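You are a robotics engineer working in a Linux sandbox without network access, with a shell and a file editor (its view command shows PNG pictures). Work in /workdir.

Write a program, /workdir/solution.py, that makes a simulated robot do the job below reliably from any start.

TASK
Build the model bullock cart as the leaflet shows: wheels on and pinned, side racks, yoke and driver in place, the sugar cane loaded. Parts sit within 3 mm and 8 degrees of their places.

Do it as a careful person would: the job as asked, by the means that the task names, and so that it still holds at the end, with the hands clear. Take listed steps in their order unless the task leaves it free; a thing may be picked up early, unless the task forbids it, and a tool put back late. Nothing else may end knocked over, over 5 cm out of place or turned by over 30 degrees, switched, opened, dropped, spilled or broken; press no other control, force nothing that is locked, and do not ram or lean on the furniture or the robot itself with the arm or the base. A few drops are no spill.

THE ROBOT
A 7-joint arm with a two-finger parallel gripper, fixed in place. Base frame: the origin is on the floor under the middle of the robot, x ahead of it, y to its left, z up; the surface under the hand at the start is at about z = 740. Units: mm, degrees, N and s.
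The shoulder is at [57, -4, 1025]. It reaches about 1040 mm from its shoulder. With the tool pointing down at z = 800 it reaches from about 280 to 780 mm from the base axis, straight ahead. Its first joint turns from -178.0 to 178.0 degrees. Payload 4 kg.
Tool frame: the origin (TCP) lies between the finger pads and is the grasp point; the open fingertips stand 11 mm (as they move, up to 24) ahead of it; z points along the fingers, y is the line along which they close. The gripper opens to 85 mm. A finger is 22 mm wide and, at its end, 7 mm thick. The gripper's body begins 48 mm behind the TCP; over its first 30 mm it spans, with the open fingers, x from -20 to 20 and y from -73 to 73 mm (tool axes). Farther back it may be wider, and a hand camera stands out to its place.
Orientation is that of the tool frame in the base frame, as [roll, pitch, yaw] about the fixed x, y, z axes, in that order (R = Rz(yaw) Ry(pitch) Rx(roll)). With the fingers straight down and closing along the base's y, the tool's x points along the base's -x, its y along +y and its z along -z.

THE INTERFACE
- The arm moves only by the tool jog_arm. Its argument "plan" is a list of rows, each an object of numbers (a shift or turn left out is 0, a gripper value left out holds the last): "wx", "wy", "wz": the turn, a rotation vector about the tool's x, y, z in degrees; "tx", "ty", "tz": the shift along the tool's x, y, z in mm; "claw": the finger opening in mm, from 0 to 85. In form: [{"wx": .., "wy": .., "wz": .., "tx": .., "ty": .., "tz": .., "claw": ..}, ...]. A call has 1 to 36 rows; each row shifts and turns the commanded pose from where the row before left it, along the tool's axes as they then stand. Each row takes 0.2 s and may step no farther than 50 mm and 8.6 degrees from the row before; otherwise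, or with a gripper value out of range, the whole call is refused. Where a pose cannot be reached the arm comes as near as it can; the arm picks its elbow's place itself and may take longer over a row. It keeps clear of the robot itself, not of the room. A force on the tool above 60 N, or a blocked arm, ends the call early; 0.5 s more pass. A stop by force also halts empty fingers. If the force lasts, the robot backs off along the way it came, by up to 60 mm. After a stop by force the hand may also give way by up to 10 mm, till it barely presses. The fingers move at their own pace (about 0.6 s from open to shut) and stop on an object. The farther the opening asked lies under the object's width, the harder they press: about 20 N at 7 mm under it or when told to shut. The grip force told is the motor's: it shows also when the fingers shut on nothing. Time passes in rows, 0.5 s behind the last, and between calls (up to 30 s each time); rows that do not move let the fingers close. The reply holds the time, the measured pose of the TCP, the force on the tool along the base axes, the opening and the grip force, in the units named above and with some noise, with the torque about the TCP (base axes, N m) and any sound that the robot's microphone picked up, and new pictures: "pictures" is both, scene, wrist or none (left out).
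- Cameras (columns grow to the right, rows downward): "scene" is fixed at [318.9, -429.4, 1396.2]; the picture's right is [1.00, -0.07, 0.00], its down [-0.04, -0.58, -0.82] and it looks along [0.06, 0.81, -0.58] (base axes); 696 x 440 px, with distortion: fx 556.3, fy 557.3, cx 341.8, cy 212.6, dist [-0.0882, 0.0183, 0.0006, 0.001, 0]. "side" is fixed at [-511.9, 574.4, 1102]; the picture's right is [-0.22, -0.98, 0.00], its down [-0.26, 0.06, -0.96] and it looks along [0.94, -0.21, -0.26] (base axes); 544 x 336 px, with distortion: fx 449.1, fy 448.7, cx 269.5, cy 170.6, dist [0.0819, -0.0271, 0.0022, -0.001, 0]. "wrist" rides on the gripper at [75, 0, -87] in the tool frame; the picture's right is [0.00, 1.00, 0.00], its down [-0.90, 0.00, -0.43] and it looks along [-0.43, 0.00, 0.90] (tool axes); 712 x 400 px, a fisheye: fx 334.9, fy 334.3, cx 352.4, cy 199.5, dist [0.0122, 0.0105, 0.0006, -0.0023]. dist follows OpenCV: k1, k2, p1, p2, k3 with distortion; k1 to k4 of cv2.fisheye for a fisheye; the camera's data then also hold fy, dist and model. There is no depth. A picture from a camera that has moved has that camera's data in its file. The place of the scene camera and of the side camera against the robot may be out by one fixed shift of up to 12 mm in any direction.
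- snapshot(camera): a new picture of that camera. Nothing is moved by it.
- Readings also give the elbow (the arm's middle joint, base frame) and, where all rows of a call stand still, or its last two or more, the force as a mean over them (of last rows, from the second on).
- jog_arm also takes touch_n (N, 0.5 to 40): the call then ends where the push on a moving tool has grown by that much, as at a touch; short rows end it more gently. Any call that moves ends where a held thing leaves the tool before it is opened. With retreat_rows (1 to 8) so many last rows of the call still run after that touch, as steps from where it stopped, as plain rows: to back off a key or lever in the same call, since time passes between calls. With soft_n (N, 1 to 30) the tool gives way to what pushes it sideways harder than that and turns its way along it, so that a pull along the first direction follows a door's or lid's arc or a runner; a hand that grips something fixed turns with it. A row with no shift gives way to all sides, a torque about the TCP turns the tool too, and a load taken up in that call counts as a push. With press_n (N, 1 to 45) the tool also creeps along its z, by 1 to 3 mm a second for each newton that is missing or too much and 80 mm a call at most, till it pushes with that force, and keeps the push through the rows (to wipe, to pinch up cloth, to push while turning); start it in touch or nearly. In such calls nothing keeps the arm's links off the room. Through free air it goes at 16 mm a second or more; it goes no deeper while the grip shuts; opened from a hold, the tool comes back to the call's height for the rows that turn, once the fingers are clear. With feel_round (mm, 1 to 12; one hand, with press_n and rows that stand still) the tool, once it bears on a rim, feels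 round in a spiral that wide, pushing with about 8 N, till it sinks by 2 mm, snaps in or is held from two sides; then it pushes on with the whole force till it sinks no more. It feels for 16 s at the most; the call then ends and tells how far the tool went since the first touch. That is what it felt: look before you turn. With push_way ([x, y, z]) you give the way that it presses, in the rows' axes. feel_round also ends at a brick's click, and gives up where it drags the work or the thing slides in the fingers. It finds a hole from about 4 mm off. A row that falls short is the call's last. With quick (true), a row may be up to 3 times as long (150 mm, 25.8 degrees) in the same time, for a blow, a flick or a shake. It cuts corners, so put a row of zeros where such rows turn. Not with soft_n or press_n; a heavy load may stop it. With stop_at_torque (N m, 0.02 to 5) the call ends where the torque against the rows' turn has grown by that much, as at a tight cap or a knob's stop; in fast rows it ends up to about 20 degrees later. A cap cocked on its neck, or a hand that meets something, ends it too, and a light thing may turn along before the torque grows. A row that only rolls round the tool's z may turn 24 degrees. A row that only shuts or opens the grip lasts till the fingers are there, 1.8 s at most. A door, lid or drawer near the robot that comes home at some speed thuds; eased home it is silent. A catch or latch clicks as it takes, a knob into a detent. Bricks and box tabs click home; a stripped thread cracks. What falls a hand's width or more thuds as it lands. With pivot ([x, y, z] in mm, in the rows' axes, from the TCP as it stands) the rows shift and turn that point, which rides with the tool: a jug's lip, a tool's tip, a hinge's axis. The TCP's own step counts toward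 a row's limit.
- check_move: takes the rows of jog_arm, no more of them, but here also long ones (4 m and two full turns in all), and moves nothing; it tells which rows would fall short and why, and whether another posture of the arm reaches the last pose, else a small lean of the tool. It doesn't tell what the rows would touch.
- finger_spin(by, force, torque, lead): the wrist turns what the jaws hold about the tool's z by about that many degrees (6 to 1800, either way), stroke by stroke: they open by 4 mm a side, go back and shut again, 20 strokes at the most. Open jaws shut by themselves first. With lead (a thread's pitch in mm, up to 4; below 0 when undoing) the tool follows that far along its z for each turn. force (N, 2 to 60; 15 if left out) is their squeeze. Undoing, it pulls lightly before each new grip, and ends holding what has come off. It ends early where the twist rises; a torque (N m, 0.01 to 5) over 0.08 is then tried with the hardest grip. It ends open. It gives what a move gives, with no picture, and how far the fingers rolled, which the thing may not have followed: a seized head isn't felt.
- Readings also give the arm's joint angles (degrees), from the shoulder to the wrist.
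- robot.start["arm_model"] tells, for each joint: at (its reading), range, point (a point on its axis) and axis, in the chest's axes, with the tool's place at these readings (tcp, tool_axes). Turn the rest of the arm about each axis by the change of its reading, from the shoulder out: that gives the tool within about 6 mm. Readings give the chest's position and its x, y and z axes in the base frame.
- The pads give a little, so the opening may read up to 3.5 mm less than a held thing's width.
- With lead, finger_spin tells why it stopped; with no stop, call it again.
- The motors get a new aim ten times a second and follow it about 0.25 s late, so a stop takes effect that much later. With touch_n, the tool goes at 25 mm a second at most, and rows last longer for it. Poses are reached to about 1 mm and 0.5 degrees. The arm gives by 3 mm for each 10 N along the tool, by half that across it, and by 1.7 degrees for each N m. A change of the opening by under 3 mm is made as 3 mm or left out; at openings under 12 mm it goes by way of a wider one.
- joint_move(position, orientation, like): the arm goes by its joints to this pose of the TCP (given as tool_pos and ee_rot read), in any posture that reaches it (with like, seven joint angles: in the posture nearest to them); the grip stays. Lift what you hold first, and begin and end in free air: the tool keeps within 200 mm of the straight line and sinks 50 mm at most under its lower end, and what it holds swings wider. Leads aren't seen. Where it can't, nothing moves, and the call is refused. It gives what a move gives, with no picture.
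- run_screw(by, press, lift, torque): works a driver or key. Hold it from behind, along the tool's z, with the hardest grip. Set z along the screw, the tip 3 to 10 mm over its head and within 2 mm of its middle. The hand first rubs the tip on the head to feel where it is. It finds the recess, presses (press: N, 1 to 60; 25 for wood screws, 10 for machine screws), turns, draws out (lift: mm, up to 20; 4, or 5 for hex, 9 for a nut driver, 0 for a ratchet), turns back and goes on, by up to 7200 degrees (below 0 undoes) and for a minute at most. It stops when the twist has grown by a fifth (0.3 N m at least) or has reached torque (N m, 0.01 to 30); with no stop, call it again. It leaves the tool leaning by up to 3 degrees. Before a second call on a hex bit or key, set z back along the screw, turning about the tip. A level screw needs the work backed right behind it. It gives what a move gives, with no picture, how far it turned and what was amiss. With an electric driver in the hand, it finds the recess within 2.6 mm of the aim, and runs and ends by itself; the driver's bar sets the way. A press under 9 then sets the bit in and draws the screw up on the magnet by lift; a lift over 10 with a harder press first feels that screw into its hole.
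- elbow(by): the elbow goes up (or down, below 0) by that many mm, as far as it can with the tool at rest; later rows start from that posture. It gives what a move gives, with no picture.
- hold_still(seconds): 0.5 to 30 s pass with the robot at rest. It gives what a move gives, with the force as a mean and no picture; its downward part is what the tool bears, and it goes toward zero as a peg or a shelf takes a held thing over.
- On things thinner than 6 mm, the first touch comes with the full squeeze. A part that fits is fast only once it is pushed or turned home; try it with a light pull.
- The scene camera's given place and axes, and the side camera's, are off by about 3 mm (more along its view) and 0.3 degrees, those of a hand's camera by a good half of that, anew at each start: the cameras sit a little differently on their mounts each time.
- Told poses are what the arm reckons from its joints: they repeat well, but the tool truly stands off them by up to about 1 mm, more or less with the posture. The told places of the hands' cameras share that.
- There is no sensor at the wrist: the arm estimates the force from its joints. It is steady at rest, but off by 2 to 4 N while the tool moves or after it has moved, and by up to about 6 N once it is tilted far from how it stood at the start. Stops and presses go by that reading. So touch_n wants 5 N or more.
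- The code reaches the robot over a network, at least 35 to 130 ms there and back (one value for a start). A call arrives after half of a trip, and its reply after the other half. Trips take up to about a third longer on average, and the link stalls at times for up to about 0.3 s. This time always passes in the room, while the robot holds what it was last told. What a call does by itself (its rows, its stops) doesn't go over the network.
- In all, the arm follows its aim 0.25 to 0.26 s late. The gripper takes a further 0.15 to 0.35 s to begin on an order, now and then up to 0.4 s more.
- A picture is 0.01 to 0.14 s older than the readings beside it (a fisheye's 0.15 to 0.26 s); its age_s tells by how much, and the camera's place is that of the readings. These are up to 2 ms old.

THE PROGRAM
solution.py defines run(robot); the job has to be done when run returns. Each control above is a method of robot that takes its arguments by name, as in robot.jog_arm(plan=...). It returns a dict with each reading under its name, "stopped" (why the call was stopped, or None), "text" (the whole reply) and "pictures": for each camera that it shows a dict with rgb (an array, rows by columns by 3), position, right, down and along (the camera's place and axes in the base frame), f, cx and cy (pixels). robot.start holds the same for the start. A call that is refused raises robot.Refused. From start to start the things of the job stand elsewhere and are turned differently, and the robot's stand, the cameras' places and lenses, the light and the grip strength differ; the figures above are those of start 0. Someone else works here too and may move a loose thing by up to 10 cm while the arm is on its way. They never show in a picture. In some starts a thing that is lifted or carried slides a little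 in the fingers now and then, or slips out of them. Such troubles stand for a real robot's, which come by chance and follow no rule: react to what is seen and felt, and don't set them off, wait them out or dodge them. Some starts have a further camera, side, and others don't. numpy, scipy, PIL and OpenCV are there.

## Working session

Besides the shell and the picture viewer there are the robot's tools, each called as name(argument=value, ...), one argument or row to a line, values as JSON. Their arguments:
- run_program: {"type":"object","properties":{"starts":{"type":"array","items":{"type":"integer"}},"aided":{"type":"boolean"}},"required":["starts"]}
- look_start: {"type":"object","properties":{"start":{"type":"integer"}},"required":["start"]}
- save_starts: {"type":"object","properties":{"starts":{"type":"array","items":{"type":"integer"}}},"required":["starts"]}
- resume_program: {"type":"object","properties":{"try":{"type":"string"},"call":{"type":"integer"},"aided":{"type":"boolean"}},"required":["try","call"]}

Start 0 reads:
time_s: 0.0
tool_pos: [424.6, 89.4, 1107.8]
ee_rot: [-179.9, 0.0, -180.0]
contact_force: [0.0, 0.0, 0.0]
wrist_torque: [0.0, 0.0, 0.0]
gripper_width: 85.3
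gripper_force: 0.2
joint angles: [-38.2, 23.2, -77.0, 84.4, 22.6, 90.2, 142.4]
elbow: [179.0, -107.0, 1414.1]
chest position: [0.2, -0.2, 1024.8]
chest axes: [[1.0, 0.0, 0.0], [0.0, 1.0, 0.0], [0.0, 0.0, 1.0]]
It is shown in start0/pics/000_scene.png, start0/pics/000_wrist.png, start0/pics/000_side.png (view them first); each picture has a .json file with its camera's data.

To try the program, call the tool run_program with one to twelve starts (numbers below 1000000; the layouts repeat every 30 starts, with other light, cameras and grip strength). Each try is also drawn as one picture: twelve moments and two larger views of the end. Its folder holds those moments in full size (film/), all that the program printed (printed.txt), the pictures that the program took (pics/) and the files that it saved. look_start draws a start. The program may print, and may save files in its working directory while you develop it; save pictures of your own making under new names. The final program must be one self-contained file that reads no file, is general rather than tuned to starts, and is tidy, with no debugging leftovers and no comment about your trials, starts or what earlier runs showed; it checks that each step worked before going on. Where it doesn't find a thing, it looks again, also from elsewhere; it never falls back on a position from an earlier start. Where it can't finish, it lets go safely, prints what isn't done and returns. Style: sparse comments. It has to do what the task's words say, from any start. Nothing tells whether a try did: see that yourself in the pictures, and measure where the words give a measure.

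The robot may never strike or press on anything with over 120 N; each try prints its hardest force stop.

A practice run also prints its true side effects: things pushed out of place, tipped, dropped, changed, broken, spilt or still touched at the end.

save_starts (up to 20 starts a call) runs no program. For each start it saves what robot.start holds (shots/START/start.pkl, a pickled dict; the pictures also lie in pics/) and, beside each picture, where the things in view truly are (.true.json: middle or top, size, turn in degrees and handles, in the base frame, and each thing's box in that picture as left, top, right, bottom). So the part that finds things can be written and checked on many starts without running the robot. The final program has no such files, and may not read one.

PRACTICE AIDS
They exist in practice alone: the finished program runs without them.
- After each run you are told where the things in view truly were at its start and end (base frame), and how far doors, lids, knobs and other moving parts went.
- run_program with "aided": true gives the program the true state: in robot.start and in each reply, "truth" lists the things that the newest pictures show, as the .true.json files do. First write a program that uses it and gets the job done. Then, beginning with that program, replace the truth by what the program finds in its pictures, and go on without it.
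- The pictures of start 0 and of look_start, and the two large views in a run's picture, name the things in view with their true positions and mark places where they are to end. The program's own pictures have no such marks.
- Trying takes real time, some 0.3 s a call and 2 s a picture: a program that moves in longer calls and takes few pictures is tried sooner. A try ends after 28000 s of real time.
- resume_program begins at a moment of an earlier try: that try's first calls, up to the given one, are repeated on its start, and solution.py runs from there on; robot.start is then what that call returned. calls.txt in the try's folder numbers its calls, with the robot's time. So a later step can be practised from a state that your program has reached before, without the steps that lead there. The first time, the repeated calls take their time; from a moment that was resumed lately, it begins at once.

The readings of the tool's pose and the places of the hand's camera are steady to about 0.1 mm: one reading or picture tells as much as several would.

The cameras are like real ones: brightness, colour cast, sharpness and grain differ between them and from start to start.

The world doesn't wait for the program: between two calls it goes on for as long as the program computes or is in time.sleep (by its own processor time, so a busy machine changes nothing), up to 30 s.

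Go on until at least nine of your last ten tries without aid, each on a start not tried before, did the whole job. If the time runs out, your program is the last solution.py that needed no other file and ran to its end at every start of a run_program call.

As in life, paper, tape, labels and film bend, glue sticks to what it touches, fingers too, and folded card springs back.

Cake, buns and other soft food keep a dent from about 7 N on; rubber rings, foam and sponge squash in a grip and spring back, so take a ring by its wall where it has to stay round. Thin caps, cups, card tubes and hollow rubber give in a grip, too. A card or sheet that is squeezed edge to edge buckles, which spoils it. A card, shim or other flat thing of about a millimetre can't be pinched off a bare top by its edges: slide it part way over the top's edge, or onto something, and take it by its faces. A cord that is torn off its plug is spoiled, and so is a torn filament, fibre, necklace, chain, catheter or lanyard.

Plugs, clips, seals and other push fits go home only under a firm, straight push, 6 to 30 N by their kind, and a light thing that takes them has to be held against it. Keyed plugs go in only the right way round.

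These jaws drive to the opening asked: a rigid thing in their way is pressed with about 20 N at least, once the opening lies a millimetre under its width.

```bash
cd /workdir; ls -laR . | head -50; cat start0/pics/*.json; nproc; free -g; python3 -c "import cv2, numpy, scipy, sys; print(cv2.__version__, numpy.__version__, scipy.__version__, sys.version)"
```

```text
.:
total 16
drwxr-xr-x  4 agent agent 4096 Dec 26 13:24 .
drwxr-xr-x 22 root  root  4096 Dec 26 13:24 ..
drwxr-xr-x  2 agent agent 4096 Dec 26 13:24 pics
drwxr-xr-x  3 agent agent 4096 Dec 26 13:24 start0

./pics:
total 8
drwxr-xr-x 2 agent agent 4096 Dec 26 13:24 .
drwxr-xr-x 4 agent agent 4096 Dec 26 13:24 ..

./start0:
total 12
drwxr-xr-x 3 agent agent 4096 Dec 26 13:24 .
drwxr-xr-x 4 agent agent 4096 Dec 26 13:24 ..
drwxr-xr-x 2 agent agent 4096 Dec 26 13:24 pics

./start0/pics:
total 1268
drwxr-xr-x 2 agent agent   4096 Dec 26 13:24 .
drwxr-xr-x 3 agent agent   4096 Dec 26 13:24 ..
-rw-r--r-- 1 agent agent    273 Jan  1  1970 000_scene.json
-rw-r--r-- 1 agent agent 514644 Jan  1  1970 000_scene.png
-rw-r--r-- 1 agent agent    276 Jan  1  1970 000_side.json
-rw-r--r-- 1 agent agent 311343 Jan  1  1970 000_side.png
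-rw-r--r-- 1 agent agent    266 Jan  1  1970 000_wrist.json
-rw-r--r-- 1 agent agent 446250 Jan  1  1970 000_wrist.png
{"position": [318.9, -429.4, 1396.2], "right": [0.9973, -0.0739, 0.0], "down": [-0.0427, -0.5762, -0.8162], "along": [0.0604, 0.814, -0.5778], "f": 556.3, "cx": 341.8, "cy": 212.6, "fy": 557.3, "dist": [-0.0882, 0.0183, 0.0006, 0.001, 0], "model": "radial", "age_s": 0.094}{"position": [-511.9, 574.4, 1102.0], "right": [-0.2151, -0.9766, 0.0], "down": [-0.2585, 0.0569, -0.9643], "along": [0.9418, -0.2074, -0.2647], "f": 449.1, "cx": 269.5, "cy": 170.6, "fy": 448.7, "dist": [0.0819, -0.0271, 0.0022, -0.001, 0], "model": "radial", "age_s": 0.085}{"position": [348.6, 90.2, 1194.9], "right": [-0.0012, 1.0, 0.0006], "down": [0.9022, 0.0008, 0.4313], "along": [0.4313, 0.001, -0.9022], "f": 334.9, "cx": 352.4, "cy": 199.5, "fy": 334.3, "dist": [0.0122, 0.0105, 0.0006, -0.0023], "model": "fisheye", "age_s": 0.18}2
               total        used        free      shared  buff/cache   available
Mem:               3           0           3           0           0           3
Swap:              0           0           0
4.12.0 2.3.5 1.16.1 3.13.15 (main, Aug  5 2026, 12:25:43) [GCC 15.3.0]
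```

View /workdir/start0/pics/000_scene.png

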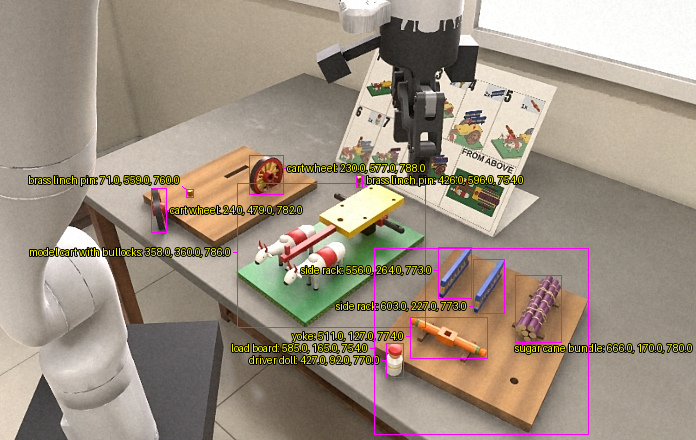

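View /workdir/start0/pics/000_wrist.png

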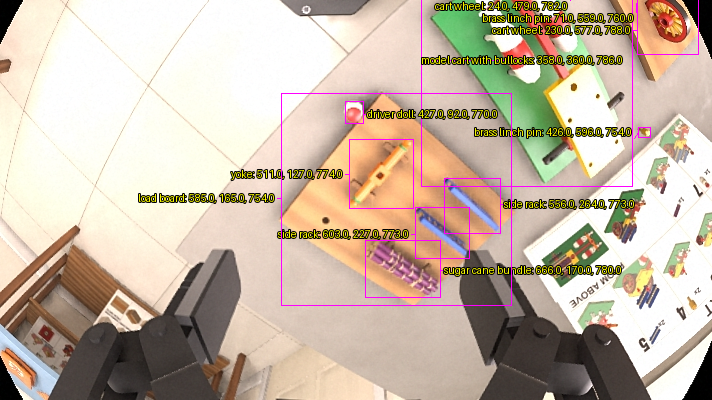

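View /workdir/start0/pics/000_side.png

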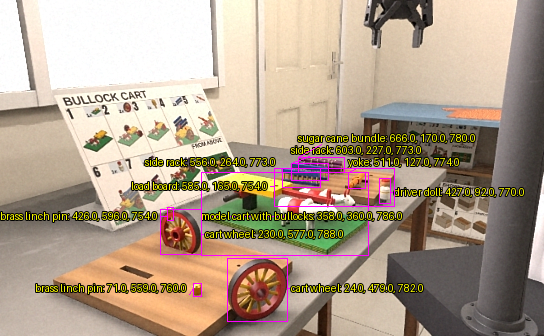

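save_starts(
  starts=[0,1,2,3,4,5,6,7,8,9,10,11,12,13,14,15,16,17,18,19],
)

```text
shots/0: start.pkl, pics/000_scene.true.json, pics/000_wrist.true.json, pics/000_side.true.json
shots/1: start.pkl, pics/000_scene.true.json, pics/000_wrist.true.json, pics/000_side.true.json
shots/2: start.pkl, pics/000_scene.true.json, pics/000_wrist.true.json, pics/000_side.true.json
shots/3: start.pkl, pics/000_scene.true.json, pics/000_wrist.true.json, pics/000_side.true.json
shots/4: start.pkl, pics/000_scene.true.json, pics/000_wrist.true.json, pics/000_side.true.json
shots/5: start.pkl, pics/000_scene.true.json, pics/000_wrist.true.json, pics/000_side.true.json
shots/6: start.pkl, pics/000_scene.true.json, pics/000_wrist.true.json, pics/000_side.true.json
shots/7: start.pkl, pics/000_scene.true.json, pics/000_wrist.true.json, pics/000_side.true.json
shots/8: start.pkl, pics/000_scene.true.json, pics/000_wrist.true.json, pics/000_side.true.json
shots/9: start.pkl, pics/000_scene.true.json, pics/000_wrist.true.json, pics/000_side.true.json
shots/10: start.pkl, pics/000_scene.true.json, pics/000_wrist.true.json, pics/000_side.true.json
shots/11: start.pkl, pics/000_scene.true.json, pics/000_wrist.true.json, pics/000_side.true.json
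shots/12: start.pkl, pics/000_scene.true.json, pics/000_wrist.true.json, pics/000_side.true.json
shots/13: start.pkl, pics/000_scene.true.json, pics/000_wrist.true.json, pics/000_side.true.json
shots/14: start.pkl, pics/000_scene.true.json, pics/000_wrist.true.json, pics/000_side.true.json
shots/15: start.pkl, pics/000_scene.true.json, pics/000_wrist.true.json, pics/000_side.true.json
shots/16: start.pkl, pics/000_scene.true.json, pics/000_wrist.true.json, pics/000_side.true.json
shots/17: start.pkl, pics/000_scene.true.json, pics/000_wrist.true.json, pics/000_side.true.json
shots/18: start.pkl, pics/000_scene.true.json, pics/000_wrist.true.json, pics/000_side.true.json
shots/19: start.pkl, pics/000_scene.true.json, pics/000_wrist.true.json, pics/000_side.true.json
```

```bash
cd /workdir; ls shots/0 shots/0/pics; cat shots/0/pics/000_scene.true.json; echo; python3 -c "
import pickle
s=pickle.load(open('shots/0/start.pkl','rb'))
for k,v in s.items():
    if k=='pictures':
        for c,p in v.items(): print(c,{a:(b if a!='rgb' else b.shape) for a,b in p.items()})
    else: print(k,v)
"
```

```text
shots/0:
pics
start.pkl

shots/0/pics:
000_scene.json
000_scene.png
000_scene.true.json
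000_side.json
000_side.png
000_side.true.json
000_wrist.json
000_wrist.png
000_wrist.true.json
{"time_s": 0.0, "things": [{"name": "model cart with bullocks", "centre": [358.0, 360.0, 786.0], "size": [176.0, 310.0, 92.0], "yaw": -48.0, "tilt": 0, "foot_top_z": [740.0, 832.0], "box": [237, 183, 425, 327]}, {"name": "cart wheel", "centre": [24.0, 479.0, 782.0], "size": [24.0, 85.0, 85.0], "yaw": 14.0, "tilt": 34, "foot_top_z": [723.0, 841.0], "box": [151, 188, 166, 232]}, {"name": "brass linch pin", "centre": [71.0, 559.0, 760.0], "size": [12.0, 12.0, 28.0], "yaw": -45.0, "tilt": 0, "foot_top_z": [746.0, 774.0], "box": [186, 189, 193, 197]}, {"name": "cart wheel", "centre": [230.0, 577.0, 788.0], "size": [24.0, 85.0, 85.0], "yaw": -45.0, "tilt": 1, "foot_top_z": [745.0, 831.0], "box": [249, 155, 283, 194]}, {"name": "brass linch pin", "centre": [426.0, 596.0, 754.0], "size": [12.0, 12.0, 28.0], "yaw": -54.0, "tilt": 0, "foot_top_z": [740.0, 768.0], "box": [356, 175, 362, 187]}, {"name": "side rack", "centre": [556.0, 264.0, 773.0], "size": [8.0, 104.0, 46.0], "yaw": -38.0, "tilt": 0, "foot_top_z": [750.0, 796.0], "box": [438, 247, 471, 298]}, {"name": "side rack", "centre": [603.0, 227.0, 773.0], "size": [8.0, 104.0, 46.0], "yaw": -38.0, "tilt": 0, "foot_top_z": [750.0, 796.0], "box": [473, 259, 504, 313]}, {"name": "yoke", "centre": [511.0, 127.0, 774.0], "size": [120.0, 18.0, 13.0], "yaw": -38.0, "tilt": 0, "foot_top_z": [768.0, 781.0], "box": [410, 317, 487, 358]}, {"name": "driver doll", "centre": [427.0, 92.0, 770.0], "size": [23.0, 23.0, 59.0], "yaw": 80.0, "tilt": 0, "foot_top_z": [740.0, 799.0], "box": [386, 343, 403, 377]}, {"name": "sugar cane bundle", "centre": [666.0, 170.0, 780.0], "size": [34.0, 128.0, 30.0], "yaw": -38.0, "tilt": 0, "foot_top_z": [765.0, 795.0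], "box": [515, 275, 561, 342]}, {"name": "load board", "centre": [585.0, 165.0, 754.0], "size": [240.0, 280.0, 28.0], "yaw": -38.0, "tilt": 0, "foot_top_z": [740.0, 768.0], "box": [374, 248, 588, 434]}]}
stopped None
text time_s: 0.0
tool_pos: [424.6, 89.4, 1107.8]
ee_rot: [-179.9, 0.0, -180.0]
contact_force: [0.0, 0.0, 0.0]
wrist_torque: [0.0, 0.0, 0.0]
gripper_width: 85.3
gripper_force: 0.2
joint angles: [-38.2, 23.2, -77.0, 84.4, 22.6, 90.2, 142.4]
elbow: [179.0, -107.0, 1414.1]
chest position: [0.2, -0.2, 1024.8]
chest axes: [[1.0, 0.0, 0.0], [0.0, 1.0, 0.0], [0.0, 0.0, 1.0]]
time_s 0.0
tool_pos [424.6, 89.4, 1107.8]
ee_rot [-179.9, 0.0, -180.0]
contact_force [0.0, 0.0, 0.0]
wrist_torque [0.0, 0.0, 0.0]
gripper_width 85.3
gripper_force 0.2
joint angles [-38.2, 23.2, -77.0, 84.4, 22.6, 90.2, 142.4]
elbow [179.0, -107.0, 1414.1]
chest position [0.2, -0.2, 1024.8]
chest axes [[1.0, 0.0, 0.0], [0.0, 1.0, 0.0], [0.0, 0.0, 1.0]]
scene {'position': array([ 318.9, -429.4, 1396.2]), 'right': array([ 0.9973, -0.0739,  0.    ]), 'down': array([-0.0427, -0.5762, -0.8162]), 'along': array([ 0.0604,  0.814 , -0.5778]), 'f': 556.3, 'cx': 341.8, 'cy': 212.6, 'fy': 557.3, 'dist': array([-0.0882,  0.0183,  0.0006,  0.001 ,  0.    ]), 'model': 'radial', 'age_s': 0.094, 'rgb': (440, 696, 3)}
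wrist {'position': array([ 348.6,   90.2, 1194.9]), 'right': array([-1.2e-03,  1.0e+00,  6.0e-04]), 'down': array([9.022e-01, 8.000e-04, 4.313e-01]), 'along': array([ 0.4313,  0.001 , -0.9022]), 'f': 334.9, 'cx': 352.4, 'cy': 199.5, 'fy': 334.3, 'dist': array([ 0.0122,  0.0105,  0.0006, -0.0023]), 'model': 'fisheye', 'age_s': 0.18, 'rgb': (400, 712, 3)}
side {'position': array([-511.9,  574.4, 1102. ]), 'right': array([-0.2151, -0.9766,  0.    ]), 'down': array([-0.2585,  0.0569, -0.9643]), 'along': array([ 0.9418, -0.2074, -0.2647]), 'f': 449.1, 'cx': 269.5, 'cy': 170.6, 'fy': 448.7, 'dist': array([ 0.0819, -0.0271,  0.0022, -0.001 ,  0.    ]), 'model': 'radial', 'age_s': 0.085, 'rgb': (336, 544, 3)}
arm_model {'at': [-38.24, 23.19, -77.0, 84.36, 22.6, 90.16, 142.39], 'range': [[-175.0, 175.0], [-126.0, 126.0], [-175.0, 175.0], [2.0, 145.0], [-175.0, 175.0], [-117.0, 117.0], [-175.0, 175.0]], 'point': [[60.0, 0.0, -128.4], [56.7, -4.2, 0.0], [117.8, -60.5, 193.4], [179.3, -107.1, 389.2], [340.8, 24.7, 392.1], [424.6, 89.5, 392.3], [424.5, 89.5, 224.9]], 'axis': [[0.0, 0.0, 1.0], [0.6189, 0.7854, 0.0], [-0.3094, 0.2438, -0.9192], [-0.5642, 0.731, 0.3838], [-0.7922, -0.6103, -0.0021], [-0.6103, 0.7922, -0.0006], [0.0002, 0.0009, 1.0]], 'slides': [False, False, False, False, False, False, False], 'tcp': [424.5, 89.4, 82.8], 'tool_axes': [[-1.0, -0.0001, 0.0002], [-0.0001, 1.0, -0.0009], [-0.0002, -0.0009, -1.0]]}
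```

```bash
cd /workdir; python3 -c "
import cv2,numpy as np
for g in range(0,20,6):
    ims=[cv2.imread(f'shots/{i}/pics/000_scene.png') for i in range(g,min(g+6,20))]
    print([i.shape for i in ims])
    ims=[cv2.resize(i,(696,440)) for i in ims]
    while len(ims)<6: ims.append(ims[0]*0)
    cv2.imwrite(f'pics/m{g}.jpg',np.vstack([np.hstack(ims[k:k+2]) for k in (0,2,4)]))
"
```

```text
[(440, 696, 3), (440, 696, 3), (440, 696, 3), (440, 696, 3), (440, 696, 3), (440, 696, 3)]
[(440, 696, 3), (440, 696, 3), (440, 696, 3), (440, 696, 3), (440, 696, 3), (440, 696, 3)]
[(440, 696, 3), (440, 696, 3), (440, 696, 3), (440, 696, 3), (440, 696, 3), (440, 696, 3)]
[(440, 696, 3), (440, 696, 3)]
```

View /workdir/pics/m0.jpg

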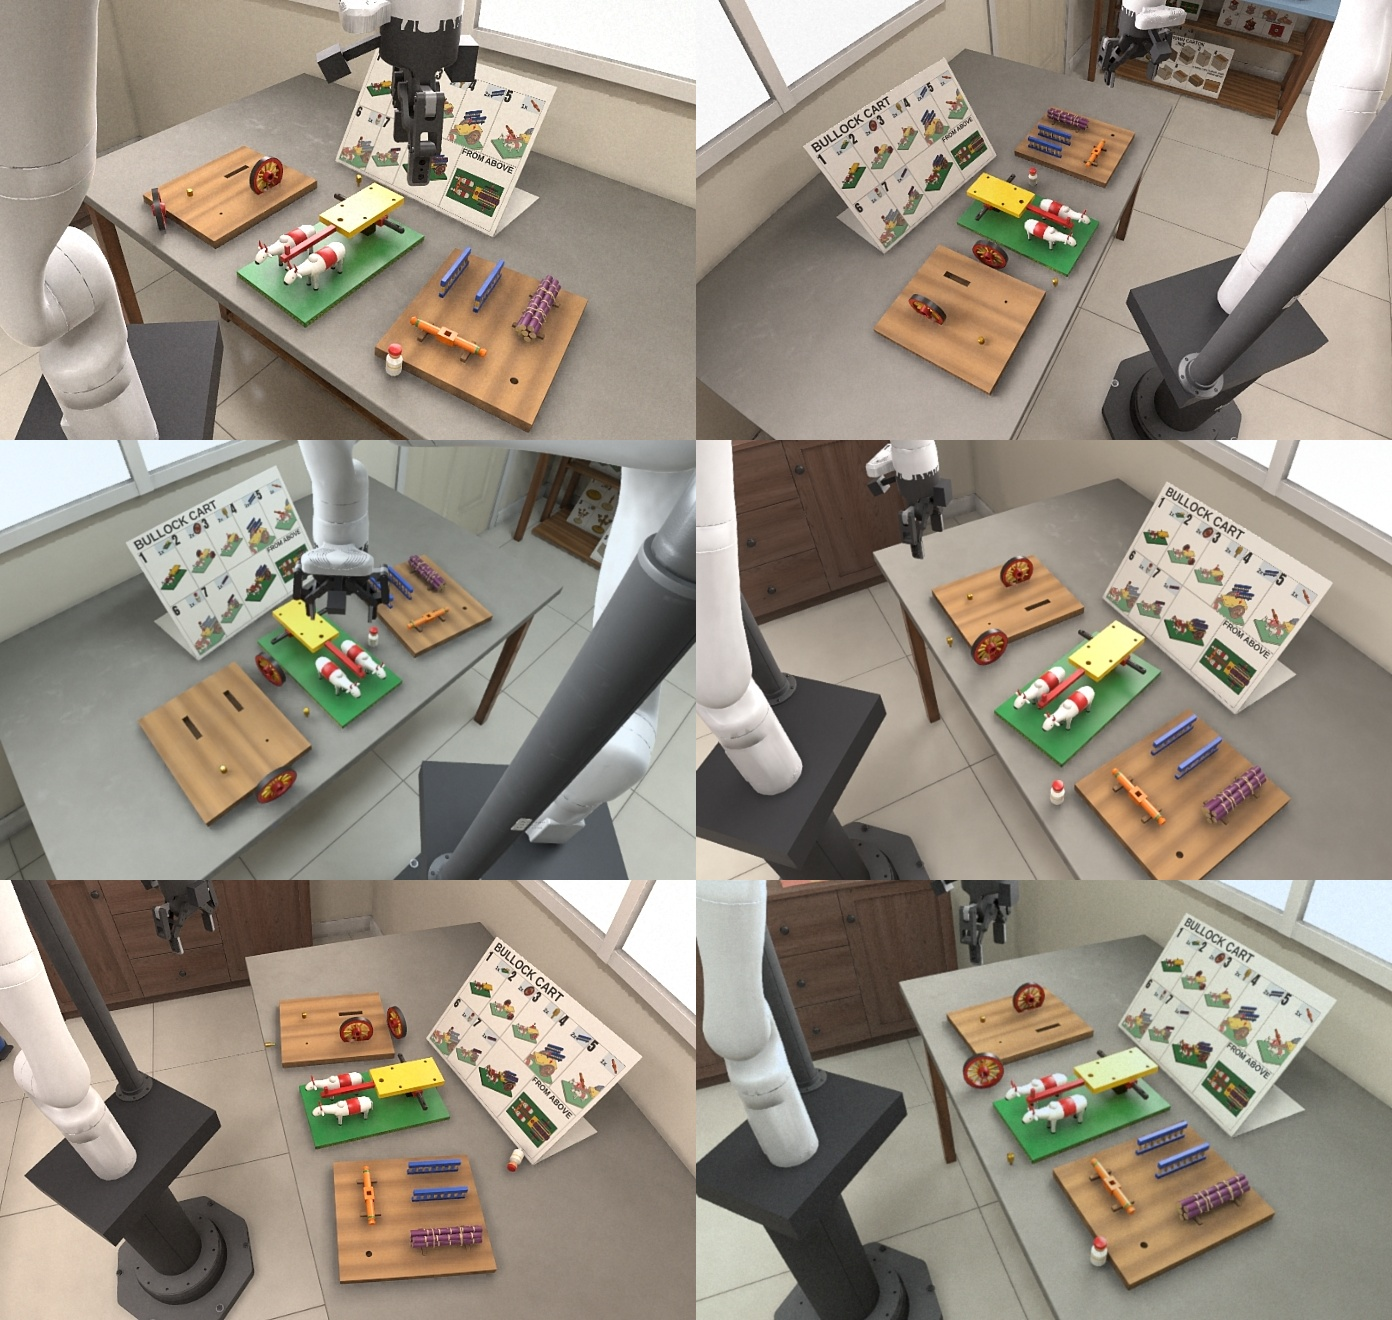

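View /workdir/pics/m6.jpg

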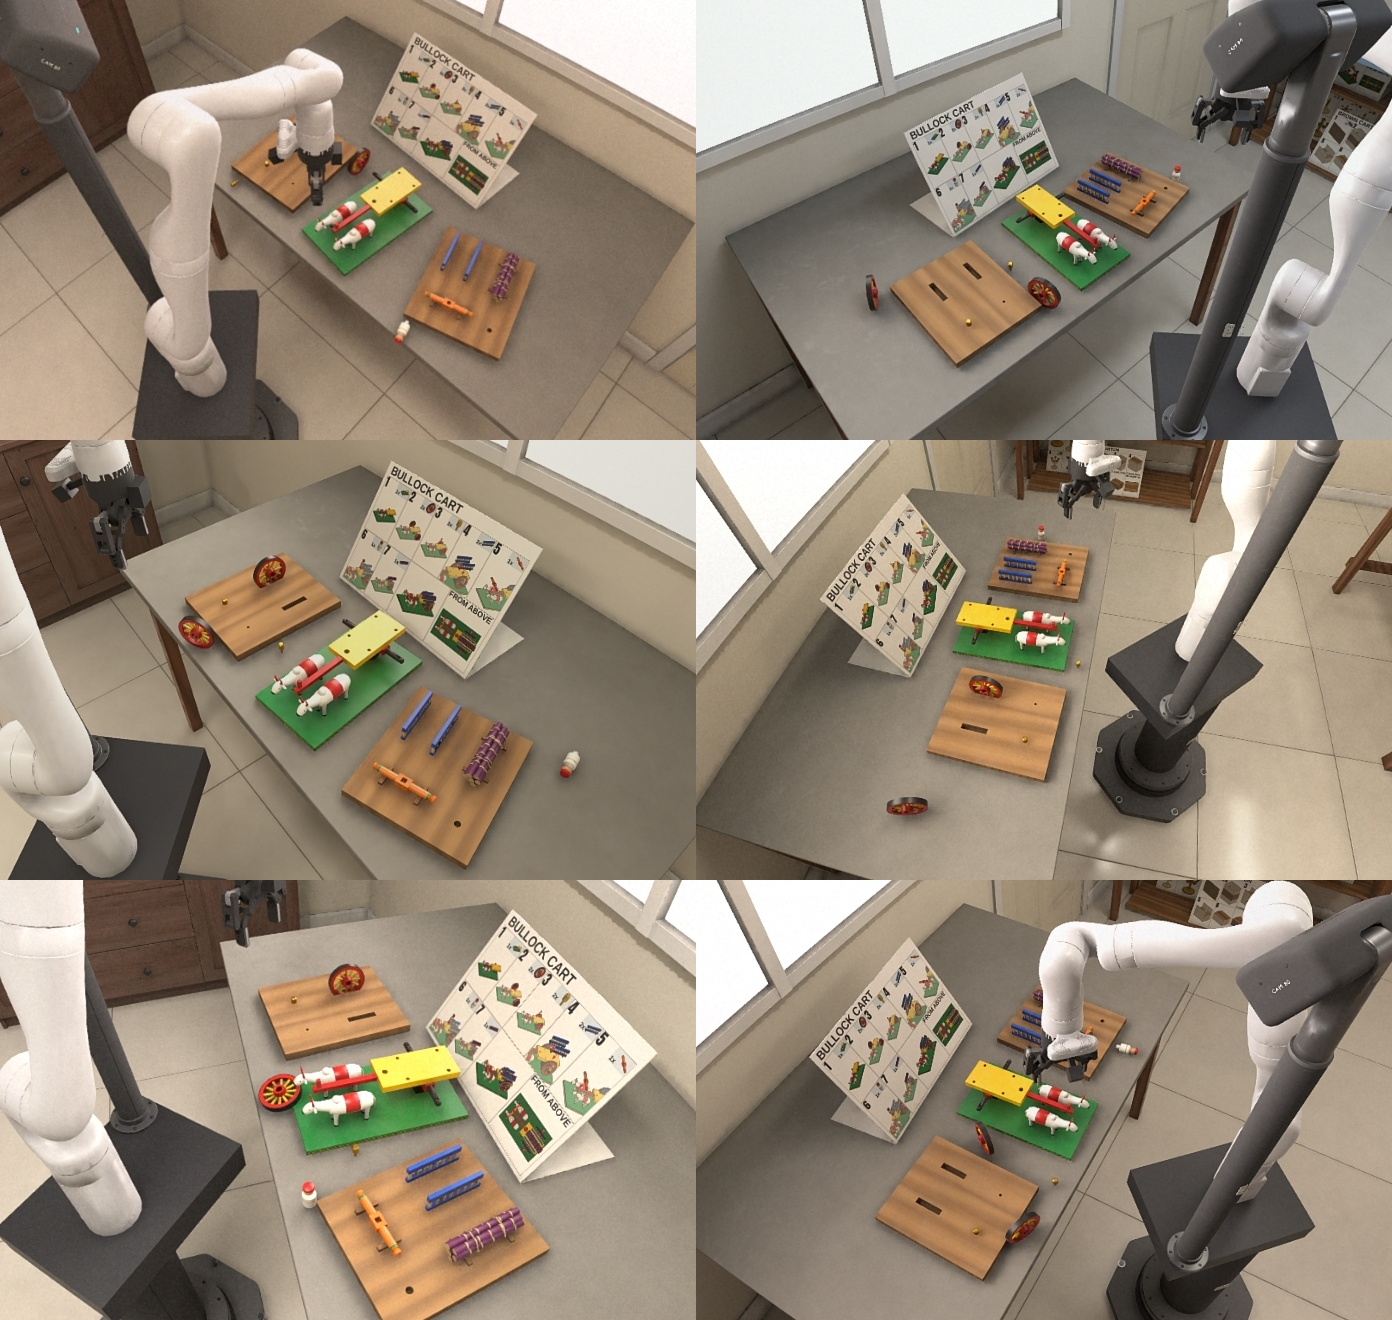

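save_starts(
  starts=[20,21,22,23,24,25,26,27,28,29],
)

```text
shots/20: start.pkl, pics/000_scene.true.json, pics/000_wrist.true.json, pics/000_side.true.json
shots/21: start.pkl, pics/000_scene.true.json, pics/000_wrist.true.json, pics/000_side.true.json
shots/22: start.pkl, pics/000_scene.true.json, pics/000_wrist.true.json, pics/000_side.true.json
shots/23: start.pkl, pics/000_scene.true.json, pics/000_wrist.true.json, pics/000_side.true.json
shots/24: start.pkl, pics/000_scene.true.json, pics/000_wrist.true.json, pics/000_side.true.json
shots/25: start.pkl, pics/000_scene.true.json, pics/000_wrist.true.json, pics/000_side.true.json
shots/26: start.pkl, pics/000_scene.true.json, pics/000_wrist.true.json, pics/000_side.true.json
shots/27: start.pkl, pics/000_scene.true.json, pics/000_wrist.true.json, pics/000_side.true.json
shots/28: start.pkl, pics/000_scene.true.json, pics/000_wrist.true.json, pics/000_side.true.json
shots/29: start.pkl, pics/000_scene.true.json, pics/000_wrist.true.json, pics/000_side.true.json
```

```bash
cd /workdir; cat > tab.py <<'E'
import json,glob,numpy as np,pickle
for i in range(30):
    th={}
    for f in glob.glob(f'shots/{i}/pics/*.true.json'):
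        for t in json.load(open(f))['things']:
            th[(t['name'],tuple(t['centre']))]=t
    L=list(th.values())
    c=[t for t in L if t['name'].startswith('model')][0]
    a=np.radians(c['yaw']); R=np.array([[np.cos(a),np.sin(a)],[-np.sin(a),np.cos(a)]])
    s=pickle.load(open(f'shots/{i}/start.pkl','rb'))
    print(i,'cart',c['centre'],c['yaw'],'tool',s['tool_pos'],'sh',s['chest position'],list(s['pictures']))
    for t in sorted(L,key=lambda t:t['name']):
        if t is c or t['name'] in('side rack','yoke','sugar cane bundle'): continue
        p=R@(np.array(t['centre'][:2])-c['centre'][:2])
        print('    %-15s'%t['name'][:15],np.round(p).astype(int),'z',t['centre'][2]-c['foot_top_z'][0],'yaw',(t['yaw']-c['yaw']+180)%360-180,'tilt',t['tilt'],'r',int(np.hypot(*t['centre'][:2])))
E
python3 tab.py
```

```text
0 cart [358.0, 360.0, 786.0] -48.0 tool [424.6, 89.4, 1107.8] sh [0.2, -0.2, 1024.8] ['scene', 'wrist', 'side']
    brass linch pin [-340  -80] z 20.0 yaw 3.0 tilt 0 r 563
    brass linch pin [-130  208] z 14.0 yaw -6.0 tilt 0 r 732
    cart wheel      [-312 -169] z 42.0 yaw 62.0 tilt 34 r 479
    cart wheel      [-247   50] z 48.0 yaw 3.0 tilt 1 r 621
    driver doll     [ 245 -128] z 30.0 yaw 128.0 tilt 0 r 436
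    load board      [297  38] z 14.0 yaw 10.0 tilt 0 r 607
1 cart [411.0, 376.0, 786.0] -48.0 tool [437.0, 143.3, 1095.6] sh [-0.1, 0.1, 1024.8] ['scene', 'wrist', 'side']
    brass linch pin [-317  -78] z 20.0 yaw 3.0 tilt 0 r 576
    brass linch pin [-121 -141] z 14.0 yaw 24.0 tilt 0 r 434
    cart wheel      [-323   47] z 48.0 yaw 3.0 tilt 1 r 686
    cart wheel      [-143   13] z 42.0 yaw -173.0 tilt 11 r 588
    driver doll     [124  57] z 30.0 yaw -98.0 tilt 0 r 625
    load board      [324  26] z 14.0 yaw 2.0 tilt 0 r 664
2 cart [396.0, 424.0, 786.0] -45.0 tool [261.3, 380.0, 1038.5] sh [0.1, -0.0, 1024.7] ['scene', 'wrist', 'side']
    brass linch pin [-325  -85] z 20.0 yaw 0.0 tilt 0 r 603
    brass linch pin [-124  -83] z 14.0 yaw 107.0 tilt 0 r 516
    cart wheel      [-271 -180] z 42.0 yaw 87.0 tilt 11 r 494
    cart wheel      [-124   41] z 42.0 yaw 8.0 tilt 11 r 637
    driver doll     [114 -32] z 30.0 yaw 76.0 tilt 0 r 556
    wheel board     [-286  -10] z 10.0 yaw 0.0 tilt 0 r 646
3 cart [552.0, 321.0, 786.0] -29.0 tool [230.8, 398.2, 1003.3] sh [0.1, -0.1, 1024.8] ['scene', 'wrist', 'side']
    brass linch pin [-365   29] z 20.0 yaw -16.0 tilt 0 r 578
    brass linch pin [-291  -94] z 14.0 yaw 27.0 tilt 0 r 455
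    cart wheel      [-330  150] z 48.0 yaw -16.0 tilt 1 r 698
    cart wheel      [-197  -62] z 42.0 yaw 171.0 tilt 11 r 503
    driver doll     [ 126 -210] z 30.0 yaw 118.0 tilt 0 r 565
    wheel board     [-305   90] z 10.0 yaw -16.0 tilt 0 r 639
4 cart [466.0, 413.0, 786.0] -45.0 tool [69.0, 369.8, 1079.5] sh [-0.1, 0.1, 1024.9] ['scene', 'wrist', 'side']
    brass linch pin [-313  -92] z 20.0 yaw -8.0 tilt 0 r 596
    brass linch pin [-249 -197] z 6.0 yaw 172.0 tilt 90 r 474
    cart wheel      [-204  128] z 42.0 yaw -81.0 tilt 11 r 767
    cart wheel      [-195   17] z 48.0 yaw -8.0 tilt 1 r 657
    driver doll     [228 244] z 11.0 yaw 41.0 tilt 90 r 905
    wheel board     [-262  -24] z 10.0 yaw -8.0 tilt 0 r 638
5 cart [526.0, 304.0, 786.0] -41.0 tool [338.5, 310.8, 1049.1] sh [0.1, 0.0, 1024.8] ['scene', 'wrist', 'side']
    brass linch pin [-362  -59] z 20.0 yaw 1.0 tilt 0 r 541
    brass linch pin [  70 -189] z 14.0 yaw 104.0 tilt 0 r 469
    cart wheel      [-364   67] z 48.0 yaw 1.0 tilt 1 r 662
    cart wheel      [-154 -144] z 42.0 yaw 165.0 tilt 11 r 432
    driver doll     [ 308 -159] z 30.0 yaw -13.0 tilt 0 r 654
    wheel board     [-323   16] z 10.0 yaw 1.0 tilt 0 r 603
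6 cart [449.0, 411.0, 786.0] -52.0 tool [320.4, 329.9, 1008.6] sh [0.0, 0.0, 1024.8] ['scene', 'wrist', 'side']
    brass linch pin [-315 -103] z 20.0 yaw 10.0 tilt 0 r 620
    brass linch pin [-332 -202] z 6.0 yaw -172.0 tilt 90 r 554
    cart wheel      [-337   21] z 48.0 yaw 10.0 tilt 1 r 735
    cart wheel      [-148   94] z 42.0 yaw -172.0 tilt 11 r 727
    driver doll     [ 288 -149] z 11.0 yaw -157.0 tilt 90 r 517
    wheel board     [-289  -22] z 10.0 yaw 10.0 tilt 0 r 674
7 cart [441.0, 428.0, 786.0] -45.0 tool [417.7, 95.1, 1099.4] sh [-0.2, -0.0, 1024.8] ['scene', 'wrist', 'side']
    brass linch pin [-354  -70] z 20.0 yaw 0.0 tilt 0 r 644
    brass linch pin [-172    9] z 14.0 yaw -33.0 tilt 0 r 644
    cart wheel      [-482  136] z 42.0 yaw 151.0 tilt 56 r 887
    cart wheel      [-179 -125] z 42.0 yaw -165.0 tilt 34 r 517
    driver doll     [412 -40] z 30.0 yaw 134.0 tilt 0 r 712
    load board      [262  18] z 14.0 yaw 11.0 tilt 0 r 688
8 cart [398.0, 408.0, 786.0] -39.0 tool [52.9, 372.4, 1079.7] sh [-0.0, 0.1, 1024.9] ['scene', 'wrist', 'side']
    brass linch pin [-344  -39] z 20.0 yaw -6.0 tilt 0 r 603
    brass linch pin [-148  -35] z 14.0 yaw 137.0 tilt 0 r 541
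    cart wheel      [-331   86] z 48.0 yaw -6.0 tilt 1 r 710
    cart wheel      [-289 -149] z 42.0 yaw -64.0 tilt 11 r 480
    driver doll     [439 152] z 12.0 yaw 8.0 tilt 90 r 871
    wheel board     [-297   31] z 10.0 yaw -6.0 tilt 0 r 646
9 cart [362.0, 391.0, 786.0] -45.0 tool [443.5, 120.8, 1010.7] sh [-0.2, -0.2, 1024.5] ['scene', 'wrist', 'side']
    brass linch pin [-306 -103] z 20.0 yaw -2.0 tilt 0 r 539
    brass linch pin [ -65 -190] z 14.0 yaw -53.0 tilt 0 r 353
    cart wheel      [-513  101] z 42.0 yaw -159.0 tilt 11 r 828
    cart wheel      [-202   19] z 48.0 yaw -2.0 tilt 1 r 594
    driver doll     [431  16] z 30.0 yaw -55.0 tilt 0 r 684
    load board      [286 -13] z 14.0 yaw 0.0 tilt 0 r 583
10 cart [325.0, 424.0, 786.0] -45.0 tool [71.8, 453.9, 1026.3] sh [-0.1, 0.1, 1024.8] ['scene', 'wrist', 'side']
    brass linch pin [-320  -87] z 20.0 yaw 4.0 tilt 0 r 590
    brass linch pin [112 -72] z 14.0 yaw 104.0 tilt 0 r 459
    cart wheel      [-329   39] z 48.0 yaw 4.0 tilt 1 r 694
    cart wheel      [ -60 -170] z 15.0 yaw 90.0 tilt 102 r 382
    driver doll     [ 187 -172] z 30.0 yaw -41.0 tilt 0 r 376
    wheel board     [-286   -8] z 10.0 yaw 4.0 tilt 0 r 630
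11 cart [393.0, 400.0, 786.0] -42.0 tool [290.2, 356.7, 1000.7] sh [0.1, -0.0, 1024.6] ['scene', 'wrist', 'side']
    brass linch pin [-343  -48] z 20.0 yaw -3.0 tilt 0 r 603
    brass linch pin [-158 -149] z 14.0 yaw 127.0 tilt 0 r 432
    cart wheel      [-140   42] z 42.0 yaw 143.0 tilt 11 r 613
    cart wheel      [-298 -137] z 42.0 yaw 64.0 tilt 56 r 503
    driver doll     [ 286 -157] z 11.0 yaw 6.0 tilt 90 r 509
    load board      [276  29] z 14.0 yaw -3.0 tilt 0 r 660
    wheel board     [-300   25] z 10.0 yaw -3.0 tilt 0 r 646
12 cart [469.0, 429.0, 786.0] -41.0 tool [412.3, 198.0, 1069.0] sh [0.1, 0.1, 1024.7] ['scene', 'wrist', 'side']
    brass linch pin [-331  -99] z 20.0 yaw 3.0 tilt 0 r 591
    brass linch pin [-166  163] z 14.0 yaw -61.0 tilt 0 r 800
    cart wheel      [-338   26] z 48.0 yaw 3.0 tilt 1 r 708
    cart wheel      [-337  281] z 42.0 yaw -100.0 tilt 11 r 949
    driver doll     [128 -72] z 30.0 yaw -59.0 tilt 0 r 594
    load board      [287 -37] z 14.0 yaw -6.0 tilt 0 r 694
13 cart [474.0, 393.0, 786.0] -50.0 tool [216.2, 405.6, 1002.1] sh [0.1, 0.2, 1024.8] ['scene', 'wrist', 'side']
    brass linch pin [-345  -98] z 20.0 yaw 5.0 tilt 0 r 619
    brass linch pin [-124  -66] z 14.0 yaw -158.0 tilt 0 r 563
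    cart wheel      [-526   43] z 42.0 yaw -159.0 tilt 56 r 841
    cart wheel      [-189 -159] z 42.0 yaw -83.0 tilt 11 r 493
    driver doll     [ 193 -151] z 30.0 yaw 10.0 tilt 0 r 504
    wheel board     [-312  -20] z 10.0 yaw 5.0 tilt 0 r 670
14 cart [467.0, 354.0, 786.0] -45.0 tool [378.7, 260.7, 1044.5] sh [-0.0, -0.1, 1024.6] ['scene', 'wrist', 'side']
    brass linch pin [-325  -86] z 20.0 yaw 0.0 tilt 0 r 552
    brass linch pin [-506   57] z 14.0 yaw 178.0 tilt 0 r 766
    cart wheel      [-325   40] z 48.0 yaw 0.0 tilt 1 r 667
    cart wheel      [-136   -9] z 42.0 yaw -141.0 tilt 10 r 574
    driver doll     [119 143] z 30.0 yaw -1.0 tilt 0 r 750
    wheel board     [-285  -11] z 10.0 yaw 0.0 tilt 0 r 605
15 cart [448.0, 289.0, 786.0] -55.0 tool [537.3, -82.0, 1019.5] sh [-0.0, -0.1, 1024.7] ['scene', 'wrist', 'side']
    brass linch pin [-339 -137] z 20.0 yaw 10.0 tilt 0 r 507
    brass linch pin [-142 -130] z 14.0 yaw -47.0 tilt 0 r 420
    cart wheel      [-361  -13] z 48.0 yaw 10.0 tilt 1 r 621
    cart wheel      [-166   68] z 12.0 yaw 94.0 tilt 90 r 618
    driver doll     [418   6] z 30.0 yaw 68.0 tilt 0 r 694
    load board      [249  43] z 14.0 yaw 10.0 tilt 0 r 635
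16 cart [438.0, 417.0, 786.0] -43.0 tool [286.9, 359.1, 1098.4] sh [0.1, -0.1, 1024.8] ['scene', 'wrist', 'side']
    brass linch pin [-362  -63] z 20.0 yaw 1.0 tilt 0 r 631
    brass linch pin [-124   91] z 14.0 yaw 56.0 tilt 0 r 699
    cart wheel      [-168  -39] z 42.0 yaw 42.0 tilt 11 r 579
    cart wheel      [-397  267] z 42.0 yaw -137.0 tilt 79 r 942
    driver doll     [416 -18] z 30.0 yaw 167.0 tilt 0 r 739
17 cart [497.0, 364.0, 786.0] -46.0 tool [455.1, 64.8, 1034.7] sh [-0.0, 0.1, 1024.8] ['scene', 'wrist', 'side']
    brass linch pin [-316  -61] z 20.0 yaw 7.0 tilt 0 r 596
    brass linch pin [-99 182] z 14.0 yaw -9.0 tilt 0 r 792
    cart wheel      [-331   64] z 48.0 yaw 7.0 tilt 1 r 717
    cart wheel      [-305 -175] z 42.0 yaw 109.0 tilt 79 r 488
    driver doll     [ 191 -148] z 30.0 yaw 58.0 tilt 0 r 537
    load board      [310   5] z 14.0 yaw -2.0 tilt 0 r 730
18 cart [390.0, 400.0, 786.0] -39.0 tool [58.3, 371.6, 1105.6] sh [0.1, 0.1, 1024.6] ['scene', 'wrist', 'side']
    brass linch pin [-343  -28] z 20.0 yaw -6.0 tilt 0 r 603
    brass linch pin [-211  215] z 14.0 yaw 167.0 tilt 0 r 787
    cart wheel      [-492    5] z 42.0 yaw -30.0 tilt 11 r 713
    cart wheel      [-230   87] z 48.0 yaw -6.0 tilt 1 r 667
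    driver doll     [ 407 -158] z 12.0 yaw -100.0 tilt 90 r 607
19 cart [358.0, 446.0, 786.0] -46.0 tool [417.9, 190.7, 1065.0] sh [0.0, -0.2, 1024.7] ['scene', 'wrist', 'side']
    brass linch pin [-325  -82] z 20.0 yaw 0.0 tilt 0 r 627
    brass linch pin [-130  -57] z 14.0 yaw 63.0 tilt 0 r 549
    cart wheel      [-152 -162] z 42.0 yaw 129.0 tilt 11 r 463
    cart wheel      [-141  152] z 42.0 yaw -180.0 tilt 146 r 750
    driver doll     [123 -25] z 30.0 yaw -107.0 tilt 0 r 545
    load board      [294  25] z 14.0 yaw 1.0 tilt 0 r 632
20 cart [467.0, 271.0, 786.0] -53.0 tool [422.1, -9.1, 1069.7] sh [-0.0, -0.1, 1024.8] ['scene', 'wrist', 'side']
    brass linch pin [-320 -122] z 20.0 yaw 8.0 tilt 0 r 486
    brass linch pin [-336  213] z 14.0 yaw 178.0 tilt 0 r 796
    cart wheel      [-155  120] z 42.0 yaw 8.0 tilt 11 r 661
    cart wheel      [-162 -208] z 42.0 yaw 125.0 tilt 11 r 341
    driver doll     [139  -5] z 11.0 yaw -100.0 tilt 90 r 569
    load board      [286  31] z 14.0 yaw 3.0 tilt 0 r 666
21 cart [517.0, 308.0, 786.0] -52.0 tool [519.9, 45.2, 1011.6] sh [0.2, 0.0, 1024.9] ['scene', 'wrist', 'side']
    brass linch pin [-330 -130] z 20.0 yaw 7.0 tilt 0 r 532
    brass linch pin [-212 -223] z 14.0 yaw 21.0 tilt 0 r 398
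    cart wheel      [-121 -154] z 14.0 yaw 0.0 tilt 98 r 444
    cart wheel      [-148   52] z 12.0 yaw 137.0 tilt 90 r 653
    driver doll     [ 327 -135] z 30.0 yaw 179.0 tilt 0 r 612
    load board      [277  32] z 14.0 yaw 12.0 tilt 0 r 721
22 cart [408.0, 361.0, 786.0] -44.0 tool [265.6, 375.1, 1008.8] sh [-0.0, 0.1, 1024.7] ['scene', 'wrist', 'side']
    brass linch pin [-330  -43] z 20.0 yaw -1.0 tilt 0 r 576
    brass linch pin [-185 -141] z 14.0 yaw -84.0 tilt 0 r 426
    bullock cart le [-14 304] z 133.0 yaw -4.0 tilt 0 r 847
    cart wheel      [-327   82] z 48.0 yaw -1.0 tilt 1 r 686
    cart wheel      [-142   53] z 42.0 yaw 174.0 tilt 56 r 604
    driver doll     [ 126 -137] z 30.0 yaw -86.0 tilt 0 r 440
    wheel board     [-287   31] z 10.0 yaw -1.0 tilt 0 r 624
23 cart [384.0, 392.0, 786.0] -49.0 tool [458.5, 36.1, 1096.2] sh [0.1, -0.1, 1024.7] ['scene', 'wrist', 'side']
    brass linch pin [-335  -77] z 20.0 yaw 4.0 tilt 0 r 603
    brass linch pin [-169  163] z 14.0 yaw -175.0 tilt 0 r 741
    cart wheel      [-396 -170] z 42.0 yaw 117.0 tilt 11 r 579
    cart wheel      [-140   24] z 42.0 yaw -3.0 tilt 11 r 599
    driver doll     [411  22] z 30.0 yaw 112.0 tilt 0 r 676
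    load board      [268  40] z 14.0 yaw 4.0 tilt 0 r 628
24 cart [421.0, 320.0, 786.0] -46.0 tool [320.5, 329.3, 1009.3] sh [-0.2, 0.0, 1024.6] ['scene', 'wrist', 'side']
    brass linch pin [-315  -85] z 20.0 yaw 1.0 tilt 0 r 507
    brass linch pin [-119   72] z 14.0 yaw 2.0 tilt 0 r 600
    bullock cart le [-15 327] z 133.0 yaw 15.0 tilt 0 r 853
    cart wheel      [-513  -32] z 42.0 yaw -116.0 tilt 79 r 668
    cart wheel      [-129   -4] z 42.0 yaw -1.0 tilt 11 r 525
    driver doll     [141 139] z 30.0 yaw 105.0 tilt 0 r 694
    wheel board     [-276   -8] z 10.0 yaw 1.0 tilt 0 r 559
25 cart [504.0, 365.0, 786.0] -48.0 tool [81.8, 367.1, 1100.0] sh [0.0, -0.1, 1024.7] ['scene', 'wrist', 'side']
    brass linch pin [-340  -87] z 20.0 yaw 3.0 tilt 0 r 597
    brass linch pin [-235  154] z 14.0 yaw -14.0 tilt 0 r 791
    cart wheel      [-345   38] z 48.0 yaw 3.0 tilt 1 r 713
    cart wheel      [-246   44] z 48.0 yaw 3.0 tilt 1 r 686
    driver doll     [426 -24] z 30.0 yaw 44.0 tilt 0 r 771
26 cart [427.0, 508.0, 786.0] -25.0 tool [482.7, 249.4, 1034.7] sh [0.0, -0.0, 1024.7] ['scene', 'wrist', 'side']
    brass linch pin [-340   53] z 20.0 yaw -20.0 tilt 0 r 714
    brass linch pin [-183   -4] z 14.0 yaw 161.0 tilt 0 r 637
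    cart wheel      [-346  -31] z 42.0 yaw 52.0 tilt 34 r 633
    cart wheel      [-203  137] z 48.0 yaw -20.0 tilt 1 r 778
    driver doll     [284  74] z 30.0 yaw -125.0 tilt 0 r 848
    load board      [270 -98] z 14.0 yaw -21.0 tilt 0 r 699
27 cart [425.0, 317.0, 786.0] -44.0 tool [340.9, 357.1, 1009.0] sh [-0.0, 0.1, 1024.8] ['scene', 'wrist', 'side']
    brass linch pin [-325  -65] z 20.0 yaw -1.0 tilt 0 r 517
    brass linch pin [ 119 -158] z 14.0 yaw 38.0 tilt 0 r 418
    bullock cart le [-19 324] z 133.0 yaw -14.0 tilt 0 r 849
    cart wheel      [-323   61] z 48.0 yaw -1.0 tilt 1 r 630
    cart wheel      [-222   59] z 48.0 yaw -1.0 tilt 1 r 598
    driver doll     [137 -68] z 30.0 yaw 23.0 tilt 0 r 506
    wheel board     [-283    8] z 10.0 yaw -1.0 tilt 0 r 567
28 cart [498.0, 355.0, 786.0] -51.0 tool [422.9, 181.3, 1099.9] sh [0.1, -0.0, 1024.9] ['scene', 'wrist', 'side']
    brass linch pin [-343  -84] z 20.0 yaw 7.0 tilt 0 r 608
    brass linch pin [-148 -108] z 14.0 yaw -69.0 tilt 0 r 514
    cart wheel      [-153   89] z 12.0 yaw 87.0 tilt 90 r 709
    cart wheel      [-260   54] z 48.0 yaw 7.0 tilt 1 r 700
    driver doll     [416  15] z 30.0 yaw -94.0 tilt 0 r 772
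    load board      [284  27] z 14.0 yaw -4.0 tilt 0 r 714
29 cart [414.0, 339.0, 786.0] -45.0 tool [244.3, 440.9, 1005.7] sh [0.0, -0.1, 1024.9] ['scene', 'wrist', 'side']
    brass linch pin [-312 -129] z 20.0 yaw 5.0 tilt 0 r 478
    brass linch pin [ -59 -185] z 14.0 yaw 120.0 tilt 0 r 347
    bullock cart le [-54 320] z 133.0 yaw -13.0 tilt 0 r 852
    cart wheel      [-478   18] z 42.0 yaw -10.0 tilt 34 r 695
    cart wheel      [-223    6] z 48.0 yaw 5.0 tilt 1 r 564
    driver doll     [398  67] z 30.0 yaw -97.0 tilt 0 r 750
    wheel board     [-279  -51] z 10.0 yaw 5.0 tilt 0 r 531
```

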